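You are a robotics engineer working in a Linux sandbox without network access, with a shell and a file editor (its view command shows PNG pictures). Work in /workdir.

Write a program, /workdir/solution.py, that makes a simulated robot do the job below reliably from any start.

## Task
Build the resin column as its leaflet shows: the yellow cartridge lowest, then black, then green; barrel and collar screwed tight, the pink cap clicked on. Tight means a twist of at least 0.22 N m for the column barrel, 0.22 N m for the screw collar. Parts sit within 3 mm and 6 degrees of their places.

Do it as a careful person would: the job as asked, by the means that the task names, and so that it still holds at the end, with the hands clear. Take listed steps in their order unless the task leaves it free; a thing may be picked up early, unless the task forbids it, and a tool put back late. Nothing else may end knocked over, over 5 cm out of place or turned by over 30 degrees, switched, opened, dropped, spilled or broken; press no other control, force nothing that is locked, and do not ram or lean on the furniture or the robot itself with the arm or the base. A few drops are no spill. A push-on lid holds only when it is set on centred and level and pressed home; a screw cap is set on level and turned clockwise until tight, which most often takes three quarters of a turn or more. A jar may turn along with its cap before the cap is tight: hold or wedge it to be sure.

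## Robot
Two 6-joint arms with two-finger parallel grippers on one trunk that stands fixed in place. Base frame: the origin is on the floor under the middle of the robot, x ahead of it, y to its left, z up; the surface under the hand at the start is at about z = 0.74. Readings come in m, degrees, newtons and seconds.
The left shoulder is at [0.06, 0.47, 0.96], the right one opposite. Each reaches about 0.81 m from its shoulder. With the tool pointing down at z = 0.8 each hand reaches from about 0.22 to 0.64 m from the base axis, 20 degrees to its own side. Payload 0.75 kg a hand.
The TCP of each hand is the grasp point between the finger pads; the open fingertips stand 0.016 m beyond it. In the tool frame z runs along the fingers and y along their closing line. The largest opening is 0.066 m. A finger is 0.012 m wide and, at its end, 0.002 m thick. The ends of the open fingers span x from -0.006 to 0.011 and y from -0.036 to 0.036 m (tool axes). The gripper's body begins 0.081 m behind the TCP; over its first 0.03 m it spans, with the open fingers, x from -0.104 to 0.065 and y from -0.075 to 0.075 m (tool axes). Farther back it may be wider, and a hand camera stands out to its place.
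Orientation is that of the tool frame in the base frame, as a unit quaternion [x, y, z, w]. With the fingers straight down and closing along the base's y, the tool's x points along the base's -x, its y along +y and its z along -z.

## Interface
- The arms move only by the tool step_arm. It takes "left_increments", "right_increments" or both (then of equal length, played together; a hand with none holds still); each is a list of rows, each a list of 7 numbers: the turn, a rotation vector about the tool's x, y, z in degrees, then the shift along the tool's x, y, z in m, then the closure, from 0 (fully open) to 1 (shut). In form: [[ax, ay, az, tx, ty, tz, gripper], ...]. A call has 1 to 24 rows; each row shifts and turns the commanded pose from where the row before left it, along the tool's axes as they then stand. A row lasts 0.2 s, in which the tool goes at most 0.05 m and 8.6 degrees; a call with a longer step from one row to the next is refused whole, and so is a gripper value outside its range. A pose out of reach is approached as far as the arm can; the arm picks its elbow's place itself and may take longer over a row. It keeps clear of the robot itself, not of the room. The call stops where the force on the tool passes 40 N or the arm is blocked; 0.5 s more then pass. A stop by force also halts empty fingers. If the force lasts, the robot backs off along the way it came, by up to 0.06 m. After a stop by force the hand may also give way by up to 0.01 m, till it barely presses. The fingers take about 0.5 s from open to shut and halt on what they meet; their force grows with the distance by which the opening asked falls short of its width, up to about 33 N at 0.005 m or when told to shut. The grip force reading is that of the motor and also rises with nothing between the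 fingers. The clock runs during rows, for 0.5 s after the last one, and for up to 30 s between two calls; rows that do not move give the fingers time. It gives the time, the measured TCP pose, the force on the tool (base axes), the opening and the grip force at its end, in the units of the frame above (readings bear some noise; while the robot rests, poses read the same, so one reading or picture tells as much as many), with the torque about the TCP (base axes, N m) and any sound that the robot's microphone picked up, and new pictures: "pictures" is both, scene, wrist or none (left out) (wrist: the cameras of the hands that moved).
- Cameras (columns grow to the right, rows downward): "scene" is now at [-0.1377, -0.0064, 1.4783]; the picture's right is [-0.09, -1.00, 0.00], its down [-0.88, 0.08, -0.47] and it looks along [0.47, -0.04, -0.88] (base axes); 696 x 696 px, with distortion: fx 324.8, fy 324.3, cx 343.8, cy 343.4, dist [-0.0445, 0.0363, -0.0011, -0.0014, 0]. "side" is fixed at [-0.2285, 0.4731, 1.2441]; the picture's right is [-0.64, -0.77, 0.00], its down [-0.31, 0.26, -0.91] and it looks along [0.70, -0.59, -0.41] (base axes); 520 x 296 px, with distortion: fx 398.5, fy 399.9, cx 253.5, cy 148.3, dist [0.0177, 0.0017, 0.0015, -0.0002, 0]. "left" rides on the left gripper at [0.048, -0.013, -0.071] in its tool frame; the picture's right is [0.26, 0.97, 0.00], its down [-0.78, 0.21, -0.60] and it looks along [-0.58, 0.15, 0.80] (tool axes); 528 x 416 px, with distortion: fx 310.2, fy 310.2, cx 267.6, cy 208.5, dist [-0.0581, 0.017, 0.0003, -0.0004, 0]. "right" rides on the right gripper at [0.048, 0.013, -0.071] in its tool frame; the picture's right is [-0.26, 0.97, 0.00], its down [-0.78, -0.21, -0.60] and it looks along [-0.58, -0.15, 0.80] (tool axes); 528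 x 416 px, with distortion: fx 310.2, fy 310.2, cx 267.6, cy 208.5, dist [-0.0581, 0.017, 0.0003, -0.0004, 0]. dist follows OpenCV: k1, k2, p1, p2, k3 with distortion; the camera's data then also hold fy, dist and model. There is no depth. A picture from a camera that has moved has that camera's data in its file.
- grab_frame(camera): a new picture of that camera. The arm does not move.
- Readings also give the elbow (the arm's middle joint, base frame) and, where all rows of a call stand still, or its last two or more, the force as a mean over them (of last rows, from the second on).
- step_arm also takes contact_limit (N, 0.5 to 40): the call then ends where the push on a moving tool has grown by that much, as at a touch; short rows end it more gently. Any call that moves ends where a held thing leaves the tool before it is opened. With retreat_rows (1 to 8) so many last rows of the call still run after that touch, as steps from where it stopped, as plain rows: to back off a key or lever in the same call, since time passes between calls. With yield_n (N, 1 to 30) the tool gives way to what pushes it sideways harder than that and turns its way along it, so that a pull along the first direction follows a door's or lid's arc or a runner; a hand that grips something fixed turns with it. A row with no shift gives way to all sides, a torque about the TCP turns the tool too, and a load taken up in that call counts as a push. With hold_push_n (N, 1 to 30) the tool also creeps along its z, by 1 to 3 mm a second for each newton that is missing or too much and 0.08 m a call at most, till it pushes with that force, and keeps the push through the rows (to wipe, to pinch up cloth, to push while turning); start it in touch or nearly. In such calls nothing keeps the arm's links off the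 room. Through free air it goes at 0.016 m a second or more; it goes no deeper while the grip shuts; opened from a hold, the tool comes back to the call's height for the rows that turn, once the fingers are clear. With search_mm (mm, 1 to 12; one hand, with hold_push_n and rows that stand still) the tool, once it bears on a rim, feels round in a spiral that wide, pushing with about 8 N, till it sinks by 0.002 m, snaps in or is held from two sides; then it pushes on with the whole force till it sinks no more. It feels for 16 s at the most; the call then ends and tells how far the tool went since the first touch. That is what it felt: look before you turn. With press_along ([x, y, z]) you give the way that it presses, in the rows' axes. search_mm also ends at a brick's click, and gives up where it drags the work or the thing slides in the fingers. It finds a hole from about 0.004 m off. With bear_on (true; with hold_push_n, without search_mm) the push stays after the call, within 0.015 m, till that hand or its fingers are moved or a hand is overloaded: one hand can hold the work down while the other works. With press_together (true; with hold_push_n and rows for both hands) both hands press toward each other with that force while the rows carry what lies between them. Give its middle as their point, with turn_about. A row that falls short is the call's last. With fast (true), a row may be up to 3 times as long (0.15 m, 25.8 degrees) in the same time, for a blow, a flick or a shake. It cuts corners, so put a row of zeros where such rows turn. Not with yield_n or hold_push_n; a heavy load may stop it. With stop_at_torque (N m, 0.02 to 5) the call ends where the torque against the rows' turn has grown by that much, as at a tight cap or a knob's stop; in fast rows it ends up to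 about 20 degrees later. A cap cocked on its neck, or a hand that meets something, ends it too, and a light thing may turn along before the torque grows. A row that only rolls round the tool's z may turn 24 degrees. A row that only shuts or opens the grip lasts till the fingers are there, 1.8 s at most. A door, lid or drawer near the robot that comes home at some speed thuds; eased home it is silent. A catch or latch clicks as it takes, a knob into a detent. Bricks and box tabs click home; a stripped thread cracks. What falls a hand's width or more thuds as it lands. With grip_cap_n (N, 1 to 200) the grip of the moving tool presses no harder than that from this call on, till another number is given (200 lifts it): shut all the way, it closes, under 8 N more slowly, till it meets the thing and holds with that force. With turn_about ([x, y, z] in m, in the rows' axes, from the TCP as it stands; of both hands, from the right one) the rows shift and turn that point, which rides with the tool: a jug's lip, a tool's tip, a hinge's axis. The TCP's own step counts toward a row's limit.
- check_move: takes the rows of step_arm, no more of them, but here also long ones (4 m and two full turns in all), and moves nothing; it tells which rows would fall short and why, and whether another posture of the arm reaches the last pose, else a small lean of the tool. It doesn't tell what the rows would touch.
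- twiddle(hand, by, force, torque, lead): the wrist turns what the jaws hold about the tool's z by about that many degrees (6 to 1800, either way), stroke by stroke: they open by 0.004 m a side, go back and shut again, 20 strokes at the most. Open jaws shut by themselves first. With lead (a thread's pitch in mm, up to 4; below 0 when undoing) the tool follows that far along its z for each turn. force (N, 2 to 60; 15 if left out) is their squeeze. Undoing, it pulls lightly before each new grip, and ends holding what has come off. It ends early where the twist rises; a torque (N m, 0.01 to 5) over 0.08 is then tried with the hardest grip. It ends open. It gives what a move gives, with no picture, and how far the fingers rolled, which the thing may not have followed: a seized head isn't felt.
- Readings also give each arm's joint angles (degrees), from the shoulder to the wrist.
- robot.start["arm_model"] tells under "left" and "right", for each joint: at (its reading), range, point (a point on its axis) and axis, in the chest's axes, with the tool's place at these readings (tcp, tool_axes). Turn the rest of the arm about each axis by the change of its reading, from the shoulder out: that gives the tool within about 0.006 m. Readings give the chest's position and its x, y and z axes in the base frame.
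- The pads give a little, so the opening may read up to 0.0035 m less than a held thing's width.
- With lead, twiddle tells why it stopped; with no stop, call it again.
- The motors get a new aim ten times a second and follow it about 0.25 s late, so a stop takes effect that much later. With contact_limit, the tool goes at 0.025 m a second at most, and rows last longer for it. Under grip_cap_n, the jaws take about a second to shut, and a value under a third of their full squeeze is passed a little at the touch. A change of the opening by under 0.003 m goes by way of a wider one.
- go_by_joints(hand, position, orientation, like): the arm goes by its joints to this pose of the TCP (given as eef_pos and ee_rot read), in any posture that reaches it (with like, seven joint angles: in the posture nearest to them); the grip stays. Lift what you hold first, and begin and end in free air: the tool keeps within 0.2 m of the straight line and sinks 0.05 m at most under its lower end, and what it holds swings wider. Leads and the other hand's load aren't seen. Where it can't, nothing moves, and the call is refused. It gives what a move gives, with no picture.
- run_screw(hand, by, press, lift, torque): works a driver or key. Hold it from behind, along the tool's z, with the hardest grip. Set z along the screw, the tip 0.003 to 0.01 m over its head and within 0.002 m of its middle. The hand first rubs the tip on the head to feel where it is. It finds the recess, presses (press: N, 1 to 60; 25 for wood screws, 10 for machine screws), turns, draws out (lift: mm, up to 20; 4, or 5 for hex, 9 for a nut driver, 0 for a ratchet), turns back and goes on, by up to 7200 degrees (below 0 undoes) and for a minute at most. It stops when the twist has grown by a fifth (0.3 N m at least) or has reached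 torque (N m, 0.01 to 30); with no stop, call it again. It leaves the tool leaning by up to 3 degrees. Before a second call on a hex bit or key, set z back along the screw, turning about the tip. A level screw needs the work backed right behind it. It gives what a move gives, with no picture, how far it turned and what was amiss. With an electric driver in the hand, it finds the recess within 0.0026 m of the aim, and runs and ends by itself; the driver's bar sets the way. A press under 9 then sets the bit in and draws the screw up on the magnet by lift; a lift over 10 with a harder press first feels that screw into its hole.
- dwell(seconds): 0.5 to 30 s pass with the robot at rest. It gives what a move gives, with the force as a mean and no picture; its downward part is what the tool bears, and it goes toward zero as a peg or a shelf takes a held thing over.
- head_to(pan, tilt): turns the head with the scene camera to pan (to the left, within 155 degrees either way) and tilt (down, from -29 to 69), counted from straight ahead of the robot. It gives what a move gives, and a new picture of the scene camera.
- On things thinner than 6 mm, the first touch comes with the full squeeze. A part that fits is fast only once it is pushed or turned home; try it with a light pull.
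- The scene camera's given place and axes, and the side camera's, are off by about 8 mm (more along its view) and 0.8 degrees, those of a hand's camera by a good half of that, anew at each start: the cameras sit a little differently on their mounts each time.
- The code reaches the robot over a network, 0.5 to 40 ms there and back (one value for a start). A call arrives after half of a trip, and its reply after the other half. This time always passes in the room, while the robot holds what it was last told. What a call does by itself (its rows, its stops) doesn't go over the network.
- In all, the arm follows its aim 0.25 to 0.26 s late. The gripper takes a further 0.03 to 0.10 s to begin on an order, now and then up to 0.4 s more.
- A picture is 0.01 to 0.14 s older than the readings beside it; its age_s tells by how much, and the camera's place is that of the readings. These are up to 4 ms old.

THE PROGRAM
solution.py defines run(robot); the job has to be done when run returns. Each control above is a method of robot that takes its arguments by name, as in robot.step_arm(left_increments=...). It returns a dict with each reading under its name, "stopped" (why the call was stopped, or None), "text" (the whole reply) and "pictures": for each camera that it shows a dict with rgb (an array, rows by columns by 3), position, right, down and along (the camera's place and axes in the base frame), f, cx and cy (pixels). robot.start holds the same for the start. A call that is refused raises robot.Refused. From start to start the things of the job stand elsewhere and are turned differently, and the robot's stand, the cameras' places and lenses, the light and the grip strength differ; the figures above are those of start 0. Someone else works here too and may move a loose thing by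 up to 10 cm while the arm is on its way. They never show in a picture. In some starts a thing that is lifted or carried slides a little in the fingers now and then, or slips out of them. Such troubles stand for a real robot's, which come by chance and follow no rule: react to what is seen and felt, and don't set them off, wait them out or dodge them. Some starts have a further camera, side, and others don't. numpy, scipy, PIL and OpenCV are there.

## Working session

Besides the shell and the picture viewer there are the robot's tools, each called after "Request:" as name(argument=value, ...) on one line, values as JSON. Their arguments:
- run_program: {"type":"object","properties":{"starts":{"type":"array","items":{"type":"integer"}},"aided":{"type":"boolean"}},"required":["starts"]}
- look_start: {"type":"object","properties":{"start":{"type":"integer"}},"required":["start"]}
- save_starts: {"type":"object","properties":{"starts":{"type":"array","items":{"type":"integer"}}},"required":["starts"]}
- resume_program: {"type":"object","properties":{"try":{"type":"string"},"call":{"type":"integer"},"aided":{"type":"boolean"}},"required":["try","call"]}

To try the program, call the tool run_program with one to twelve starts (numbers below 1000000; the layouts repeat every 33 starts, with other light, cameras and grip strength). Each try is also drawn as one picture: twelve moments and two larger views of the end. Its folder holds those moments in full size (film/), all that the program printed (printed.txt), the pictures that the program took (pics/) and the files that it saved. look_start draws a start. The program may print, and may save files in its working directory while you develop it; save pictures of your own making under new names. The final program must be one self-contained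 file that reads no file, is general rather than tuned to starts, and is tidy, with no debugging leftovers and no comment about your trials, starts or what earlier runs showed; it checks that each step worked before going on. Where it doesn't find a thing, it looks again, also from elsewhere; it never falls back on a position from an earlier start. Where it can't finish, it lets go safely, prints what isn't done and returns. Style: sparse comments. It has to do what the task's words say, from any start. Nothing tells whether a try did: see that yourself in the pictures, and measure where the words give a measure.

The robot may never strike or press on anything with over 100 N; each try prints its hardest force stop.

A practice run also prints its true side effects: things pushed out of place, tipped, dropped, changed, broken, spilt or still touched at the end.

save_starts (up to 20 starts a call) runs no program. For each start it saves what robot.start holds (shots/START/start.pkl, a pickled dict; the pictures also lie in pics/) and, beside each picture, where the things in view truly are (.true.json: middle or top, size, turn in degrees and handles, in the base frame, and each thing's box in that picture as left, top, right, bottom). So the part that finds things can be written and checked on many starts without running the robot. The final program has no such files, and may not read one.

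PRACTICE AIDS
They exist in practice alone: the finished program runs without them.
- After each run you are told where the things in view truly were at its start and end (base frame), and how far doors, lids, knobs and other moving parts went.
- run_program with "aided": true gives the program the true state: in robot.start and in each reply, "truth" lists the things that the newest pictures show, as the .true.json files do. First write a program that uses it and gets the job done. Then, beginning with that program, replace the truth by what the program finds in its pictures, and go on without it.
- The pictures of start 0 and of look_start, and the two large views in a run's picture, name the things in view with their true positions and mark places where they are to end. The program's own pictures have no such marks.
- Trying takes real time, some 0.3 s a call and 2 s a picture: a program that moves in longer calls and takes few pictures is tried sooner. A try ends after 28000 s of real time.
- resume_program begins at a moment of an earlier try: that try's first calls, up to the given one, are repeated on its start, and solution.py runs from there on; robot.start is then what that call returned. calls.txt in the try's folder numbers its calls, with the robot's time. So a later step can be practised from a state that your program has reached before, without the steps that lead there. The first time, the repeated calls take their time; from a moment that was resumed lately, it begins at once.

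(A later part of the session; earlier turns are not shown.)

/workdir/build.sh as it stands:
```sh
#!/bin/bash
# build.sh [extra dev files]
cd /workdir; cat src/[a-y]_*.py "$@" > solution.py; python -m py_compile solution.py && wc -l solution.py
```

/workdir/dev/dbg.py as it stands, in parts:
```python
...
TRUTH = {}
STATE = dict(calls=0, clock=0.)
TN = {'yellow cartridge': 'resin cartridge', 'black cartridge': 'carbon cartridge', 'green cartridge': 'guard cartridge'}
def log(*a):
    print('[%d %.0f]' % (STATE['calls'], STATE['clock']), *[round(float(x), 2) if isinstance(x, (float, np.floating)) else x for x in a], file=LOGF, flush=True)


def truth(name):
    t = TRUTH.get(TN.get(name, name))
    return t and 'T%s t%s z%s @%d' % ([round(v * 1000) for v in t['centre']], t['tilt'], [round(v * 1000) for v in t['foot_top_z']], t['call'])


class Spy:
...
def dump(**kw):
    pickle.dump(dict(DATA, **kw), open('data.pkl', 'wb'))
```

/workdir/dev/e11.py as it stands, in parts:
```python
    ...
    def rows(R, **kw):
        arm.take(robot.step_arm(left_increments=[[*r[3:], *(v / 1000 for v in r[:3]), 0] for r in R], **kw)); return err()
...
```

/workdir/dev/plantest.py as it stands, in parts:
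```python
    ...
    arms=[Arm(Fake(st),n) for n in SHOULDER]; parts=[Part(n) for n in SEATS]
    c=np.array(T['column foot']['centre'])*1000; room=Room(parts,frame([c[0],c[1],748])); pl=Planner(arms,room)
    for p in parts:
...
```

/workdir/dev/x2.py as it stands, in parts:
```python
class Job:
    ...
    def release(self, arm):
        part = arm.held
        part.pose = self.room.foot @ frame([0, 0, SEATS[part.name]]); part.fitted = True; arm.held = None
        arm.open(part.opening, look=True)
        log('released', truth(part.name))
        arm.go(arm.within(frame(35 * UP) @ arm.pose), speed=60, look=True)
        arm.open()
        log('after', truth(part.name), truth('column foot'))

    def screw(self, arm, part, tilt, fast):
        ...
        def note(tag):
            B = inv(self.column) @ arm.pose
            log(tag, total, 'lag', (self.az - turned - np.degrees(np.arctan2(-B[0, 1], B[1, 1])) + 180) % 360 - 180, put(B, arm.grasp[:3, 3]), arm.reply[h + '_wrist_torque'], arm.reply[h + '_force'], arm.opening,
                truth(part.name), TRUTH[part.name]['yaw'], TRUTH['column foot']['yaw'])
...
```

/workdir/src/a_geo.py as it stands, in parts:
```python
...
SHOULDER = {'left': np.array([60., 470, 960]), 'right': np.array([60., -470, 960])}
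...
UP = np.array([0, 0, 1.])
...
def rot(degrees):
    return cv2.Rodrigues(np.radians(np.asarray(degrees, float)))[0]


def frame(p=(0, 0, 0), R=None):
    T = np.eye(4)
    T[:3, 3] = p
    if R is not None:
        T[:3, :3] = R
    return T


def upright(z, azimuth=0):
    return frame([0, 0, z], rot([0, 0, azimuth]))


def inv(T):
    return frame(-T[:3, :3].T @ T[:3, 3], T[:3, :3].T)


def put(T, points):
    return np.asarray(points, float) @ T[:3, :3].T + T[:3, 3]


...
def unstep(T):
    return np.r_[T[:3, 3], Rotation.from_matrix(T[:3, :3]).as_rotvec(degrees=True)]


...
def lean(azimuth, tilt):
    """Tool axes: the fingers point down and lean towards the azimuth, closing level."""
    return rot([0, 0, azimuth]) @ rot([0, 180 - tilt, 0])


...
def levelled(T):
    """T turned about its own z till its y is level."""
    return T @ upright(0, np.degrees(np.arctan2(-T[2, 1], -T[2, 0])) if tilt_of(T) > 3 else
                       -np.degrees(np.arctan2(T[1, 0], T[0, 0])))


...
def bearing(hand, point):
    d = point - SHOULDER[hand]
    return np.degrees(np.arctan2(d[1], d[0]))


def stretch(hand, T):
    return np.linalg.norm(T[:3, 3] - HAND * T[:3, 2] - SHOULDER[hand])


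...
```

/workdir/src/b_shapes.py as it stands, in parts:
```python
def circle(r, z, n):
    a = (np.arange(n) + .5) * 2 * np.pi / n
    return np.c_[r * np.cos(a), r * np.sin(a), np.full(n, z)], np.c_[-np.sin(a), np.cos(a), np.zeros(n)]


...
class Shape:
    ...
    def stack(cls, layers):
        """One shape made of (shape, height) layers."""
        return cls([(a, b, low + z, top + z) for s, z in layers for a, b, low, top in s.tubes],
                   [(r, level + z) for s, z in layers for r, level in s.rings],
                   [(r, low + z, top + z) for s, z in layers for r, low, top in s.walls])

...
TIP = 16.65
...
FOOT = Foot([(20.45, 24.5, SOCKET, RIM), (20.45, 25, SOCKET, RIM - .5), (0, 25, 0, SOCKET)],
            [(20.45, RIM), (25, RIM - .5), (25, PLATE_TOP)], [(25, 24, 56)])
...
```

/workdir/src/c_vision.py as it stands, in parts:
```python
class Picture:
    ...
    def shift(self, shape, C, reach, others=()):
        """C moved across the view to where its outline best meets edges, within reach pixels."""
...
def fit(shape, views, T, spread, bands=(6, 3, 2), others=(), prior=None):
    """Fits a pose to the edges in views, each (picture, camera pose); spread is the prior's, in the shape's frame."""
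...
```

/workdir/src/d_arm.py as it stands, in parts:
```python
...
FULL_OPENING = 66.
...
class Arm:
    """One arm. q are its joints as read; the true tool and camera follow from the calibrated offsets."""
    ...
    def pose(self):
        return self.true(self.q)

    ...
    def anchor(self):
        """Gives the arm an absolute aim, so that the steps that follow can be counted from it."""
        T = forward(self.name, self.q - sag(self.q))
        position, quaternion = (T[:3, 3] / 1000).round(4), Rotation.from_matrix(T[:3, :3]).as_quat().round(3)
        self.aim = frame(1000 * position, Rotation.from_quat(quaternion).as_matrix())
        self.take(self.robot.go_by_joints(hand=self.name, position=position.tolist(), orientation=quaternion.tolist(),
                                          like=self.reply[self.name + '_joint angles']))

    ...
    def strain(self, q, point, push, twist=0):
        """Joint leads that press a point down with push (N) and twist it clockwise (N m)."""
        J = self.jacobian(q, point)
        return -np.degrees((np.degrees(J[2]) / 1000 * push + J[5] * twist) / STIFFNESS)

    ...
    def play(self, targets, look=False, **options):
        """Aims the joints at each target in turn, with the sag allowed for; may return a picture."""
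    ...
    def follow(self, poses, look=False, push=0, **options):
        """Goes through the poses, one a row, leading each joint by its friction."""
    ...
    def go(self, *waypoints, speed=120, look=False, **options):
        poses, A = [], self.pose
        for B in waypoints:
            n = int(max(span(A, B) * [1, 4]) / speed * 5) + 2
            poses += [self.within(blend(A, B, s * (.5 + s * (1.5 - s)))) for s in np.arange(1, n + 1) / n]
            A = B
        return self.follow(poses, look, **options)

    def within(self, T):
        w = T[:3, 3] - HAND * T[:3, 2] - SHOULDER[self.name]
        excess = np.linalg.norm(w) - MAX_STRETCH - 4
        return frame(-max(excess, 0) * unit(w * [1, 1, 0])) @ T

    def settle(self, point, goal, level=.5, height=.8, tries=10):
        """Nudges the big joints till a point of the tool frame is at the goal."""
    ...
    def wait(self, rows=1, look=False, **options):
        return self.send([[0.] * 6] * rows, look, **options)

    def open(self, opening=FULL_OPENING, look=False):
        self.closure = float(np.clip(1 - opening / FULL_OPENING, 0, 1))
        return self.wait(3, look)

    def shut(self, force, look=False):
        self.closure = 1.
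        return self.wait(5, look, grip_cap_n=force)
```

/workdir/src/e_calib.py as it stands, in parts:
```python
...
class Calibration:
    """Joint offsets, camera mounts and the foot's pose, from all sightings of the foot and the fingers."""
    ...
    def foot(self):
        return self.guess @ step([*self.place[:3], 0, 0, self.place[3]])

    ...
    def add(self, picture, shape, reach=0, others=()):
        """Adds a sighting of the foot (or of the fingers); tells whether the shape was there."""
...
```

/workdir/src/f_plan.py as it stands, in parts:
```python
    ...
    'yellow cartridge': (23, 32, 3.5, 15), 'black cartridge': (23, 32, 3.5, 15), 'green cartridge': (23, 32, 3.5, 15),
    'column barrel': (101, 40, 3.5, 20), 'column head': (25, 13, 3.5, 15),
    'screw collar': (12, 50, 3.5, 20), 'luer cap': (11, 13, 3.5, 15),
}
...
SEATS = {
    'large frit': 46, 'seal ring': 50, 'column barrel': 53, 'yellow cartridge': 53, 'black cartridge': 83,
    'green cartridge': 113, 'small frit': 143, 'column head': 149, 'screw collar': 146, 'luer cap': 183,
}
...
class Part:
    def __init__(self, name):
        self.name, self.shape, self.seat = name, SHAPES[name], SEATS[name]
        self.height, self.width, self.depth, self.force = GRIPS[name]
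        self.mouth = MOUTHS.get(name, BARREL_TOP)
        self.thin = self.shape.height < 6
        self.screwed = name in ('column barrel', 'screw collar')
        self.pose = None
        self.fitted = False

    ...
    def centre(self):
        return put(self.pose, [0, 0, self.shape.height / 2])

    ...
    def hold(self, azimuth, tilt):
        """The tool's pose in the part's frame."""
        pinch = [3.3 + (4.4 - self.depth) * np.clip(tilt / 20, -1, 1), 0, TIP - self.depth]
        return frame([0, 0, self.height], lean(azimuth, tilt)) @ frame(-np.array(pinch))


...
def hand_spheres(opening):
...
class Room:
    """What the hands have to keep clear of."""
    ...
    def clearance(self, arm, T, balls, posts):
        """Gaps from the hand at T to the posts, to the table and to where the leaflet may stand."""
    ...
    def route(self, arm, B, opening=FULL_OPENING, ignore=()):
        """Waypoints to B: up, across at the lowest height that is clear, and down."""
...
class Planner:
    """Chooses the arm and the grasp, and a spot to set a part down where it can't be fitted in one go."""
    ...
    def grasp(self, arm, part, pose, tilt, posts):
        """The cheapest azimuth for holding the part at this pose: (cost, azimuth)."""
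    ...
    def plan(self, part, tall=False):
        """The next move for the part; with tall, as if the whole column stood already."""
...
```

```bash
cd /workdir; python - <<'E'
s=open('src/f_plan.py').read()
s=s.replace("pinch = [3.3 + (4.4 - self.depth) * np.clip(tilt / 20, -1, 1), 0, TIP - self.depth]","pinch = [3.3 + 3.9 * np.clip(tilt / 20, -1, 1) * self.thin, 0, TIP - self.depth]")
s=s.replace("'luer cap': (11, 13, 3.5, 15)","'luer cap': (10, 13, 2.5, 15)")
open('src/f_plan.py','w').write(s)
E
cat > src/h_job.py <<'E'


class Setback(Exception):
    pass


class Job:
    def __init__(self, robot):
        self.robot = robot
        self.arms = [Arm(robot, name) for name in SHOULDER]
        self.parts = [Part(name) for name in SEATS]
        self.room = Room(self.parts, None)
        self.planner = Planner(self.arms, self.room)
        self.active = None

    def park(self, arm):
        side = np.sign(SHOULDER[arm.name][1])
        T = frame([330, side * 400, 1030], lean(-15 * side, 10))
        arm.go(*([T] if self.room.foot is None else self.room.route(arm, T)), speed=220)

    def use(self, arm):
        if self.active not in (None, arm):
            self.park(self.active)
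        self.active = arm

    def view(self, arm, target, distance, swing=0, tilt=0, roll=0):
        """A hand camera's picture of the target, from as near to the asked side as the arm gets."""
        self.use(arm)
        posts, balls = self.room.posts(), hand_spheres(FULL_OPENING)
        for more in range(0, 100, 5):
            R = lean(bearing(arm.name, target) + swing, min(tilt + more, 35)) @ rot([0, 0, roll])
            C = frame(R=R) @ arm.mount
            T = frame(target - C[:3, :3] @ [0, -.2 * distance, distance] - C[:3, 3], R)
            if stretch(arm.name, T) < 585 or tilt + more >= 35:
                break
        T = arm.within(T)
        while min(self.room.clearance(arm, T, balls, posts)[:2]) < 25:
            T = arm.within(frame(10 * UP) @ T)
        return arm.go(*self.room.route(arm, T), speed=200, look=True)

    def calibrate(self, arm):
        self.use(arm)
        side = np.sign(SHOULDER[arm.name][1])
        picture = arm.go(frame([560, side * 330, 1130], lean(-10 * side, 55)), speed=220, look=True)
        self.calibration.add(picture, picture.fingers, 30)
        picture = arm.open(36, look=True)
        self.calibration.add(picture, picture.fingers, 30)
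        arm.closure, seen = 0., 0
        for distance, swing, tilt, roll in ((230, 0, 0, 0), (150, 0, 5, 0), (150, 40, 20, 0), (150, 0, 15, 70),
                                            (150, 0, 30, 0), (150, -40, 20, 0), (150, 0, 15, -70)):
            picture = self.view(arm, put(self.room.foot, [0, 0, 45]), distance, swing, tilt, roll)
            ok = self.calibration.add(picture, FOOT, 50 if seen < 3 else 15)
            seen += ok
            log('calib', ok, arm.errors)
            self.room.foot = self.calibration.foot
        return seen

    def column(self, count=3):
        """The outside of the column so far, or of its topmost parts."""
        layers = [(FOOT, 0)] + [(part.shape, part.seat) for part in self.parts if part.fitted and part.outer]
        return (Foot if len(layers) <= count else Shape).stack(layers[-count:])

    def refine(self, part, views):
        picture, camera = views[-1]
        prior = part.pose
        if len(views) == 1:
            C = picture.shift(part.shape, inv(camera) @ part.pose, 25)
            ray = put(camera @ C, [0, 0, part.shape.height / 2]) - camera[:3, 3]
            prior = frame(camera[:3, 3] + ray * (part.centre[2] - camera[2, 3]) / ray[2] - part.centre) @ part.pose
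        new, agree = fit(part.shape, views, prior, [3, 3, .7, .3, .3, .01], (6, 3, 2))
        log('seen', part.name, new[:3, 3], new[:3, 3] - part.pose[:3, 3], agree, truth(part.name))
        part.pose = new

    def pick(self, part, move):
        arm, hold, views = move.arm, part.hold(move.azimuth, move.tilt), []
        self.use(arm)
        for lift in (45, 18):
            T = arm.within(frame(lift * UP) @ part.pose @ hold)
            picture = arm.go(*([T] if views else self.room.route(arm, T)), speed=100 if views else 200, look=True)
            views.append((picture, picture.pose))
            self.refine(part, views)
            arm.spread(part.opening)
        T = part.pose @ hold
        arm.go(frame(3 * UP) @ T, T, speed=40)
        c = STATE['calls']
        arm.settle([0, 0, TIP], put(T, [0, 0, TIP]), 1.2, .5 if part.thin else 1.2)
        log('at part', STATE['calls'] - c, unstep(inv(T) @ arm.pose))
        arm.shut(part.force)
        arm.held, arm.grasp = part, inv(arm.pose) @ part.pose @ upright(0, move.azimuth)
        arm.grasp[1, 3] = 0
        self.check_hold(arm)
        self.gauge(arm, arm.go(arm.within(frame(25 * UP) @ arm.pose), speed=60, look=True))

    def check_hold(self, arm):
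        if abs(arm.opening - arm.held.width + 1) > 3.5:
            raise Setback('the %s is not in the fingers' % arm.held.name)

    def gauge(self, arm, picture):
        """Measures how the held part sits in the fingers."""
        self.check_hold(arm)
        new, agree = fit(arm.held.shape, [(picture, arm.mount)], arm.grasp, [1, 1, .7, 1, 1, .01], (6, 3, 2))
        log('in hand', unstep(inv(arm.grasp) @ new), agree, arm.opening, truth(arm.held.name))
        arm.grasp = new

    def goal(self, arm, z, turn=0):
        """The tool's pose that has the held part's underside z over the foot's, on the column's axis."""
        return self.axis @ upright(z, turn) @ inv(arm.grasp)

    def offset(self, arm):
        T = inv(self.axis) @ arm.pose @ arm.grasp
        return np.r_[T[:3, 3], np.degrees(T[:2, 2])]

    def align(self, arm, heights, turn):
        """Brings the held part over the column, measuring both with the same camera."""
        base = self.axis = self.room.foot @ upright(0, turn)
        shape, views = self.column(1 if arm.held.name != 'luer cap' else 2), []
        for z in heights:
            T = self.goal(arm, z)
            picture = arm.go(*([T] if views else self.room.route(arm, T)), speed=40 if views else 140, look=True)
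            self.gauge(arm, picture)
            views.append((picture, picture.pose))
            found, agreement = fit(shape, views, self.axis @ upright(0, -turn), [1.5, 1.5, .3, .05, .05, .3], (5, 3, 2),
                                   prior=self.room.foot)
            self.axis = found @ upright(0, turn)
            log('target', unstep(inv(self.room.foot) @ found), agreement)
            if agreement < .35:
                raise Setback('the column is not where it was')

    def hover(self, arm, z, level):
        arm.go(self.goal(arm, z), speed=25)
        c = STATE['calls']
        ok = arm.settle(arm.grasp[:3, 3], put(self.axis, [0, 0, z]), level, .8)
        log('hover', z, ok, STATE['calls'] - c, self.offset(arm))

    def enter(self, arm, mouth):
        """Sets the held part on the mouth and stirs it there, pressing lightly, till it sinks in."""
        for attempt in range(4):
            self.hover(arm, mouth + 1.5, .6)
            for radius, push in ((0, 3), (1, 3), (2, 4)):
                ring = circle(radius, 0, 10)[0] if radius else []
                poses = [frame(d) @ self.goal(arm, mouth - 1.5) for d in [np.zeros(3), *ring, np.zeros(3)]]
                arm.follow(poses, push=push, look=True)
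                log('stir', radius, self.offset(arm), arm.reply[arm.name + '_force'], truth(arm.held.name))
                if self.offset(arm)[2] < mouth - 2.5:
                    return
            self.gauge(arm, arm.go(self.goal(arm, mouth + 4), speed=25, look=True))
        raise Setback('the %s does not go in' % arm.held.name)

    def sink(self, arm, z):
        """Lowers the held part along the column's axis, as far as z or as it goes."""
        while True:
            aim = max(z, self.offset(arm)[2] - 5)
            arm.go(self.goal(arm, aim), speed=15, look=True)
            log('sink', aim, self.offset(arm), arm.reply[arm.name + '_force'], truth(arm.held.name))
            if aim == z or self.offset(arm)[2] > aim + 2.5:
                return self.offset(arm)[2]

    def release(self, arm, pose):
        part, arm.held = arm.held, None
        part.pose = pose
        arm.open(part.opening, look=True)
        log('released', truth(part.name))
        picture = arm.go(arm.within(frame(35 * UP) @ arm.pose), speed=70, look=True)
        arm.closure = 0.
        log('after', truth(part.name), truth('column foot'))
        return picture

    def twist(self, arm):
        return arm.reply[arm.name + '_wrist_torque'][2]

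    def note(self, arm, tag, *more):
        name = arm.held.name
        log(tag, *more, self.offset(arm), arm.reply[arm.name + '_wrist_torque'], arm.reply[arm.name + '_force'], arm.opening,
            truth(name), TRUTH[name]['yaw'], TRUTH['column foot']['yaw'])

    def screw(self, arm, move):
        """Turns the held part home in strokes, gripping so lightly that the fingers slip before the foot turns."""
        part, total = arm.held, 0
        for stroke in range(1100 // move.sweep):
            z = max(part.seat, part.seat + 4 - total / 180)
            if stroke:
                arm.spread(part.width + 12)
                back = [self.axis @ upright(z, -a) @ part.hold(0, move.tilt) for a in np.r_[[done] * 2, done:0:-10, 0]]
                arm.follow(back)
                arm.settle([0, 0, TIP], put(back[-1], [0, 0, TIP]), 2, 2)
            arm.shut(450 / part.width)
            arm.grasp = inv(arm.pose) @ self.axis @ upright(z) if stroke else arm.grasp
            for done in np.linspace(0, move.sweep, move.sweep // 45 + 2)[1:]:
                start = done - move.sweep / (move.sweep // 45 + 1)
                arm.follow([self.goal(arm, z - a / 180, -a) for a in np.linspace(start, done, 9)[1:]], push=3, look=True)
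                total += done - start
                B = inv(self.axis) @ arm.pose @ arm.grasp
                self.note(arm, 'stroke', total, done + np.degrees(np.arctan2(B[1, 0], B[0, 0])))
                if self.twist(arm) > .14 and self.tighten(arm):
                    return
        raise Setback('the %s does not get tight' % part.name)

    def tighten(self, arm):
        """Grips hard and twists with a set torque, pressing down so that the foot stays."""
        arm.shut(30)
        first = arm.pose
        for twist in (.25, .35, .4, .4):
            q = arm.q.copy()
            lead = arm.strain(q, [0, 0, TIP], 8, twist)
            arm.play([q + lead / 2] + [q + lead] * 2)
            arm.wait(3, look=True)
            turned = -unstep(inv(self.axis) @ arm.pose @ inv(first) @ self.axis)[5]
            self.note(arm, 'twist', twist, turned)
            torque = self.twist(arm)
            if turned > 15:
                break
        arm.play([arm.q] * 2)
        tight = torque > .3
        if not tight:
            arm.shut(450 / arm.held.width)
        return tight

    def click(self, arm):
        arm.shut(30)
        for push in (4, 8, 12, 17, 22, 28):
            q = arm.q.copy()
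            arm.play([q + arm.strain(q, [0, 0, TIP], push + 4)] * 2)
            text = arm.reply['text']
            arm.wait(2, look=True)
            log('push', push, self.offset(arm), arm.reply[arm.name + '_force'], truth(arm.held.name))
            if 'click' in text + arm.reply['text']:
                break
        arm.play([arm.q] * 2)

    def assemble(self, part, move):
        arm = move.arm
        if part.name == 'screw collar':
            self.align(arm, (200, 180), move.turn)
            self.enter(arm, 167)
        else:
            self.align(arm, (part.mouth + 14, part.mouth + 4), move.turn)
        if part.thin:
            self.hover(arm, part.mouth + .8, .35)
        elif part.name == 'column barrel':
            self.hover(arm, part.mouth + 1, .7)
            self.screw(arm, move)
        else:
            self.enter(arm, part.mouth)
            self.sink(arm, max(part.seat + 3 * part.screwed, part.mouth - 15))
            if part.screwed:
                self.screw(arm, move)
            elif part.name == 'luer cap':
                self.click(arm)
        picture = self.release(arm, self.room.foot @ upright(part.seat))
        part.fitted = True
        if part.screwed:
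            picture = self.view(arm, put(self.room.foot, [0, 0, 120]), 190, tilt=25)
            C = picture.shift(self.column(2), inv(picture.pose) @ self.room.foot, 30)
            found, agreement = fit(self.column(2), [(picture, picture.pose)], picture.pose @ C, [5, 5, .3, .05, .05, 3], prior=self.room.foot)
            log('column', unstep(inv(self.room.foot) @ found), agreement)
            self.room.foot = found

    def set_down(self, part, move):
        arm = move.arm
        self.axis = move.spot @ upright(0, move.turn)
        T = self.goal(arm, 0)
        self.gauge(arm, arm.go(*self.room.route(arm, frame(12 * UP) @ T), speed=140, look=True))
        arm.go(frame(.5 * UP) @ self.goal(arm, 0), speed=20)
        self.release(arm, move.spot)

    def install(self, part):
        for attempt in range(4):
            move = self.planner.plan(part)
            log('plan', part.name, move.arm and move.arm.name, move._replace(arm=None, spot=move.spot is not None))
            self.pick(part, move)
            if move.spot is None:
                return self.assemble(part, move)
            self.set_down(part, move)
E
python - <<'E'
s=open('/workdir/src/f_plan.py').read()
s=s.replace("        self.pose = None\n        self.fitted = False","        self.outer = self.screwed or name == 'column head'\n        self.pose = None\n        self.fitted = False")
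open('/workdir/src/f_plan.py','w').write(s)
s=open('/workdir/src/d_arm.py').read()
s=s.replace('''    def open(self, opening=FULL_OPENING, look=False):
        self.closure = float(np.clip(1 - opening / FULL_OPENING, 0, 1))
        return self.wait(3, look)
''','''    def spread(self, opening=FULL_OPENING):
        """Sets the opening that the fingers take during the next rows."""
        self.closure = float(np.clip(1 - opening / FULL_OPENING, 0, 1))

    def open(self, opening=FULL_OPENING, look=False):
        self.spread(opening)
        return self.wait(2, look)
''').replace("return self.wait(5, look, grip_cap_n=force)","return self.wait(2, look, grip_cap_n=force)")
open('/workdir/src/d_arm.py','w').write(s)
E
cat > dev/x3.py <<'E'


def true_pose(p):
    t = TRUTH[TN.get(p.name, p.name)]
    c = np.array(t['centre']) * 1000
    R = rot([0, 0, 180]) @ rot([0, t['tilt'], 0]) if t['tilt'] < 80 else rot([0, 0, t['yaw']]) @ rot([0, 90, 0])
    return levelled(frame(c, R if t['tilt'] > 5 else np.eye(3)) @ upright(-p.shape.height / 2))


def begin(job):
    for a in job.arms[::-1]:
        a.anchor(); job.park(a)
    job.robot.grab_frame(camera='scene')
    c = TRUTH['column foot']['centre']
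    old = job.room.foot = frame([c[0] * 1000, c[1] * 1000, 748])
    job.calibration = Calibration(job.arms, old)
    for p in job.parts: p.pose = true_pose(p)
    for arm in job.arms[::-1]:
        job.calibrate(arm)
        side = np.sign(SHOULDER[arm.name][1])
        for x, y in ((-60, 20), (-60, 160)):
            job.view(arm, put(job.room.foot, [x, side * y, 0]), 300, tilt=-15); log('survey')
    for p in job.parts: p.pose = job.room.foot @ inv(old) @ p.pose
    job.room.rails = [[*p.pose[:2, 3], 25] for p in job.parts if p.thin]
    log('foot', job.room.foot[:3, 3])


def run(robot):
    robot = Spy(robot); job = Job(robot)
    try:
        begin(job)
        for part in job.parts:
            job.install(part)
            if np.linalg.norm(np.array(TRUTH[TN.get(part.name, part.name)]['centre'][:2]) - TRUTH['column foot']['centre'][:2]) > .02: break
        job.park(job.active)
    except Exception as e:
        import traceback; log(traceback.format_exc()); print(repr(e)[:200])
    finally:
        dump(foot=job.room.foot)
E
./build.sh dev/dbg.py dev/x3.py
```

```text
1150 solution.py
```

Request:
run_program(starts=[35,33,48,41], aided=true)

```text
start 35: the program ran to its end; ended at 706 s after 340 calls; force stops 0; side effects: rc collar is still touched; picture: runs/020_start35/film.png
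truly, at the start (base frame, m): large frit middle [0.37, 0.285, 0.76], turned -90.0 degrees; seal ring middle [0.37, 0.055, 0.76], turned -90.0 degrees; resin cartridge middle [0.346, 0.125, 0.763], turned -118.0 degrees; carbon cartridge middle [0.274, 0.062, 0.755], turned 121.0 degrees; guard cartridge middle [0.369, 0.184, 0.763], turned -137.0 degrees; small frit middle [0.37, 0.37, 0.761], turned -90.0 degrees; column head middle [0.537, 0.268, 0.769], turned -116.0 degrees; column barrel middle [0.545, 0.341, 0.802], turned 127.0 degrees; screw collar middle [0.53, -0.009, 0.758], turned 152.0 degrees; luer cap middle [0.46, -0.005, 0.756], turned -56.0 degrees; column foot middle [0.47, 0.17, 0.777], turned -90.0 degrees; column kit board middle [0.44, 0.17, 0.749], turned -90.0 degrees; folded scrub top middle [0.459, -0.274, 0.769], turned -89.0 degrees; folded scrub top middle [0.476, -0.269, 0.749], turned -91.0 degrees; blue scrub top middle [0.47, 0.635, 0.758]; resin column leaflet middle [0.736, 0.144, 0.873], turned -87.0 degrees
truly, at the end (base frame, m): large frit middle [0.446, 0.166, 0.799], turned -117.0 degrees; seal ring middle [0.445, 0.166, 0.802], turned -91.0 degrees; resin cartridge middle [0.445, 0.165, 0.819], turned -134.0 degrees; carbon cartridge middle [0.443, 0.166, 0.849], turned 120.0 degrees; guard cartridge middle [0.442, 0.166, 0.879], turned -136.0 degrees; small frit middle [0.441, 0.167, 0.896], turned -41.0 degrees; column head middle [0.44, 0.167, 0.921], turned -152.0 degrees; column barrel middle [0.443, 0.167, 0.857], turned 119.0 degrees; screw collar middle [0.441, 0.167, 0.908], turned 176.0 degrees; luer cap middle [0.46, -0.002, 0.757], turned -56.0 degrees; column foot middle [0.447, 0.165, 0.78], turned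 -113.0 degrees; column kit board middle [0.439, 0.173, 0.75], turned -90.0 degrees; resin column leaflet middle [0.736, 0.144, 0.873], turned -87.0 degrees; folded scrub top middle [0.459, -0.274, 0.769], turned -89.0 degrees; folded scrub top middle [0.476, -0.269, 0.749], turned -91.0 degrees
Stopped('stopped in row 9 (left hand): the held thing left the tool; the commanded pose is now the measured one')

start 33: the program ran to its end; ended at 492 s after 245 calls; force stops 0; side effects: rc barrel is still touched; picture: runs/020_start33/film.png
truly, at the start (base frame, m): large frit middle [0.37, 0.085, 0.76], turned -90.0 degrees; seal ring middle [0.37, -0.145, 0.76], turned -90.0 degrees; resin cartridge middle [0.288, 0.133, 0.755], turned -116.0 degrees; carbon cartridge middle [0.426, 0.178, 0.763], turned -95.0 degrees; guard cartridge middle [0.569, -0.084, 0.763], turned -95.0 degrees; small frit middle [0.37, 0.17, 0.76], turned -90.0 degrees; column head middle [0.329, -0.019, 0.769], turned 37.0 degrees; column barrel middle [0.553, 0.11, 0.801], turned 95.0 degrees; screw collar middle [0.51, -0.186, 0.758], turned -84.0 degrees; luer cap middle [0.328, -0.081, 0.756], turned -19.0 degrees; column foot middle [0.47, -0.03, 0.777], turned -90.0 degrees; column kit board middle [0.44, -0.03, 0.749], turned -90.0 degrees; folded scrub top middle [0.459, -0.474, 0.769], turned -89.0 degrees; folded scrub top middle [0.476, -0.469, 0.749], turned -91.0 degrees
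truly, at the end (base frame, m): large frit middle [0.436, -0.036, 0.802], turned -139.0 degrees; seal ring middle [0.435, -0.036, 0.805], turned -126.0 degrees; resin cartridge middle [0.287, 0.133, 0.755], turned -116.0 degrees; carbon cartridge middle [0.425, 0.179, 0.764], turned -95.0 degrees; guard cartridge middle [0.569, -0.08, 0.764], turned -95.0 degrees; small frit middle [0.369, 0.169, 0.76], turned -90.0 degrees; column head middle [0.328, -0.016, 0.769], turned 37.0 degrees; column barrel middle [0.439, -0.031, 0.859], turned 46.0 degrees; screw collar middle [0.51, -0.182, 0.759], turned -84.0 degrees; luer cap middle [0.327, -0.078, 0.756], turned -19.0 degrees; column foot middle [0.435, -0.038, 0.783], turned -125.0 degrees; column kit board middle [0.439, -0.027, 0.75], turned -90.0 degrees; resin column leaflet middle [0.722, 0.002, 0.873], turned -84.0 degrees; folded scrub top middle [0.459, -0.474, 0.769], turned -89.0 degrees; folded scrub top middle [0.476, -0.469, 0.749], turned -91.0 degrees
Setback('the column barrel does not get tight')

start 48: the program ran to its end; ended at 828 s after 389 calls; force stops 0; side effects: rc collar is still touched; picture: runs/020_start48/film.png
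truly, at the start (base frame, m): large frit middle [0.42, 0.135, 0.76], turned -90.0 degrees; seal ring middle [0.42, -0.095, 0.76], turned -90.0 degrees; resin cartridge middle [0.366, 0.044, 0.763], turned -24.0 degrees; carbon cartridge middle [0.481, 0.221, 0.763], turned -122.0 degrees; guard cartridge middle [0.362, -0.198, 0.763], turned -135.0 degrees; small frit middle [0.42, 0.22, 0.76], turned -90.0 degrees; column head middle [0.6, 0.117, 0.769], turned -133.0 degrees; column barrel middle [0.57, 0.22, 0.801], turned -90.0 degrees; screw collar middle [0.497, -0.17, 0.758], turned -83.0 degrees; luer cap middle [0.438, 0.042, 0.756], turned 178.0 degrees; column foot middle [0.52, 0.02, 0.777], turned -90.0 degrees; column kit board middle [0.49, 0.02, 0.749], turned -90.0 degrees; folded scrub top middle [0.509, -0.424, 0.769], turned -89.0 degrees; folded scrub top middle [0.526, -0.419, 0.749], turned -91.0 degrees
truly, at the end (base frame, m): large frit middle [0.519, 0.021, 0.796], turned -48.0 degrees; seal ring middle [0.519, 0.021, 0.8], turned -79.0 degrees; resin cartridge middle [0.519, 0.022, 0.816], turned -75.0 degrees; carbon cartridge middle [0.519, 0.021, 0.846], turned 160.0 degrees; guard cartridge middle [0.519, 0.02, 0.876], turned -18.0 degrees; small frit middle [0.519, 0.02, 0.893], turned 170.0 degrees; column head middle [0.519, 0.021, 0.918], turned -156.0 degrees; column barrel middle [0.519, 0.021, 0.854], turned -79.0 degrees; screw collar middle [0.519, 0.021, 0.905], turned 35.0 degrees; luer cap middle [0.436, 0.044, 0.756], turned 178.0 degrees; column foot middle [0.519, 0.021, 0.777], turned -94.0 degrees; column kit board middle [0.488, 0.023, 0.749], turned -89.0 degrees; resin column leaflet middle [0.741, 0.03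, 0.873], turned -89.0 degrees; blue scrub top middle [0.52, 0.485, 0.758]
Setback('the screw collar does not get tight')

start 41: the program ran to its end; ended at 860 s after 445 calls; force stops 0; side effects: rc collar is still touched; picture: runs/020_start41/film.png
truly, at the start (base frame, m): large frit middle [0.37, 0.185, 0.761], turned -90.0 degrees; seal ring middle [0.37, -0.045, 0.76], turned -90.0 degrees; resin cartridge middle [0.289, -0.006, 0.759], turned -105.0 degrees; carbon cartridge middle [0.527, 0.161, 0.764], turned 149.0 degrees; guard cartridge middle [0.39, -0.116, 0.763], turned -46.0 degrees; small frit middle [0.37, 0.27, 0.761], turned -90.0 degrees; column head middle [0.472, 0.25, 0.77], turned -70.0 degrees; column barrel middle [0.542, 0.266, 0.802], turned 77.0 degrees; screw collar middle [0.52, -0.13, 0.758], turned -90.0 degrees; luer cap middle [0.351, 0.069, 0.756], turned -24.0 degrees; column foot middle [0.47, 0.07, 0.777], turned -90.0 degrees; column kit board middle [0.44, 0.07, 0.749], turned -90.0 degrees; folded scrub top middle [0.459, -0.374, 0.769], turned -89.0 degrees; folded scrub top middle [0.476, -0.369, 0.749], turned -91.0 degrees; resin column leaflet middle [0.689, 0.071, 0.873], turned -90.0 degrees; blue scrub top middle [0.47, 0.535, 0.758]
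truly, at the end (base frame, m): large frit middle [0.469, 0.071, 0.796], turned -92.0 degrees; seal ring middle [0.469, 0.071, 0.8], turned -78.0 degrees; resin cartridge middle [0.469, 0.072, 0.816], turned 31.0 degrees; carbon cartridge middle [0.469, 0.072, 0.846], turned 169.0 degrees; guard cartridge middle [0.468, 0.071, 0.876], turned -34.0 degrees; small frit middle [0.469, 0.071, 0.893], turned -33.0 degrees; column head middle [0.468, 0.071, 0.918], turned -97.0 degrees; column barrel middle [0.469, 0.072, 0.854], turned 96.0 degrees; screw collar middle [0.469, 0.072, 0.905], turned -20.0 degrees; luer cap middle [0.351, 0.071, 0.756], turned -24.0 degrees; column foot middle [0.469, 0.072, 0.777], turned -93.0 degrees; column kit board middle [0.44, 0.073, 0.749], turned -90.0 degrees; resin column leaflet middle [0.689, 0.071, 0.873], turned -90.0 degrees; folded scrub top middle [0.459, -0.374, 0.769], turned -89.0 degrees; folded scrub top middle [0.476, -0.369, 0.749], turned -91.0 degrees
Setback('the screw collar does not get tight')
```

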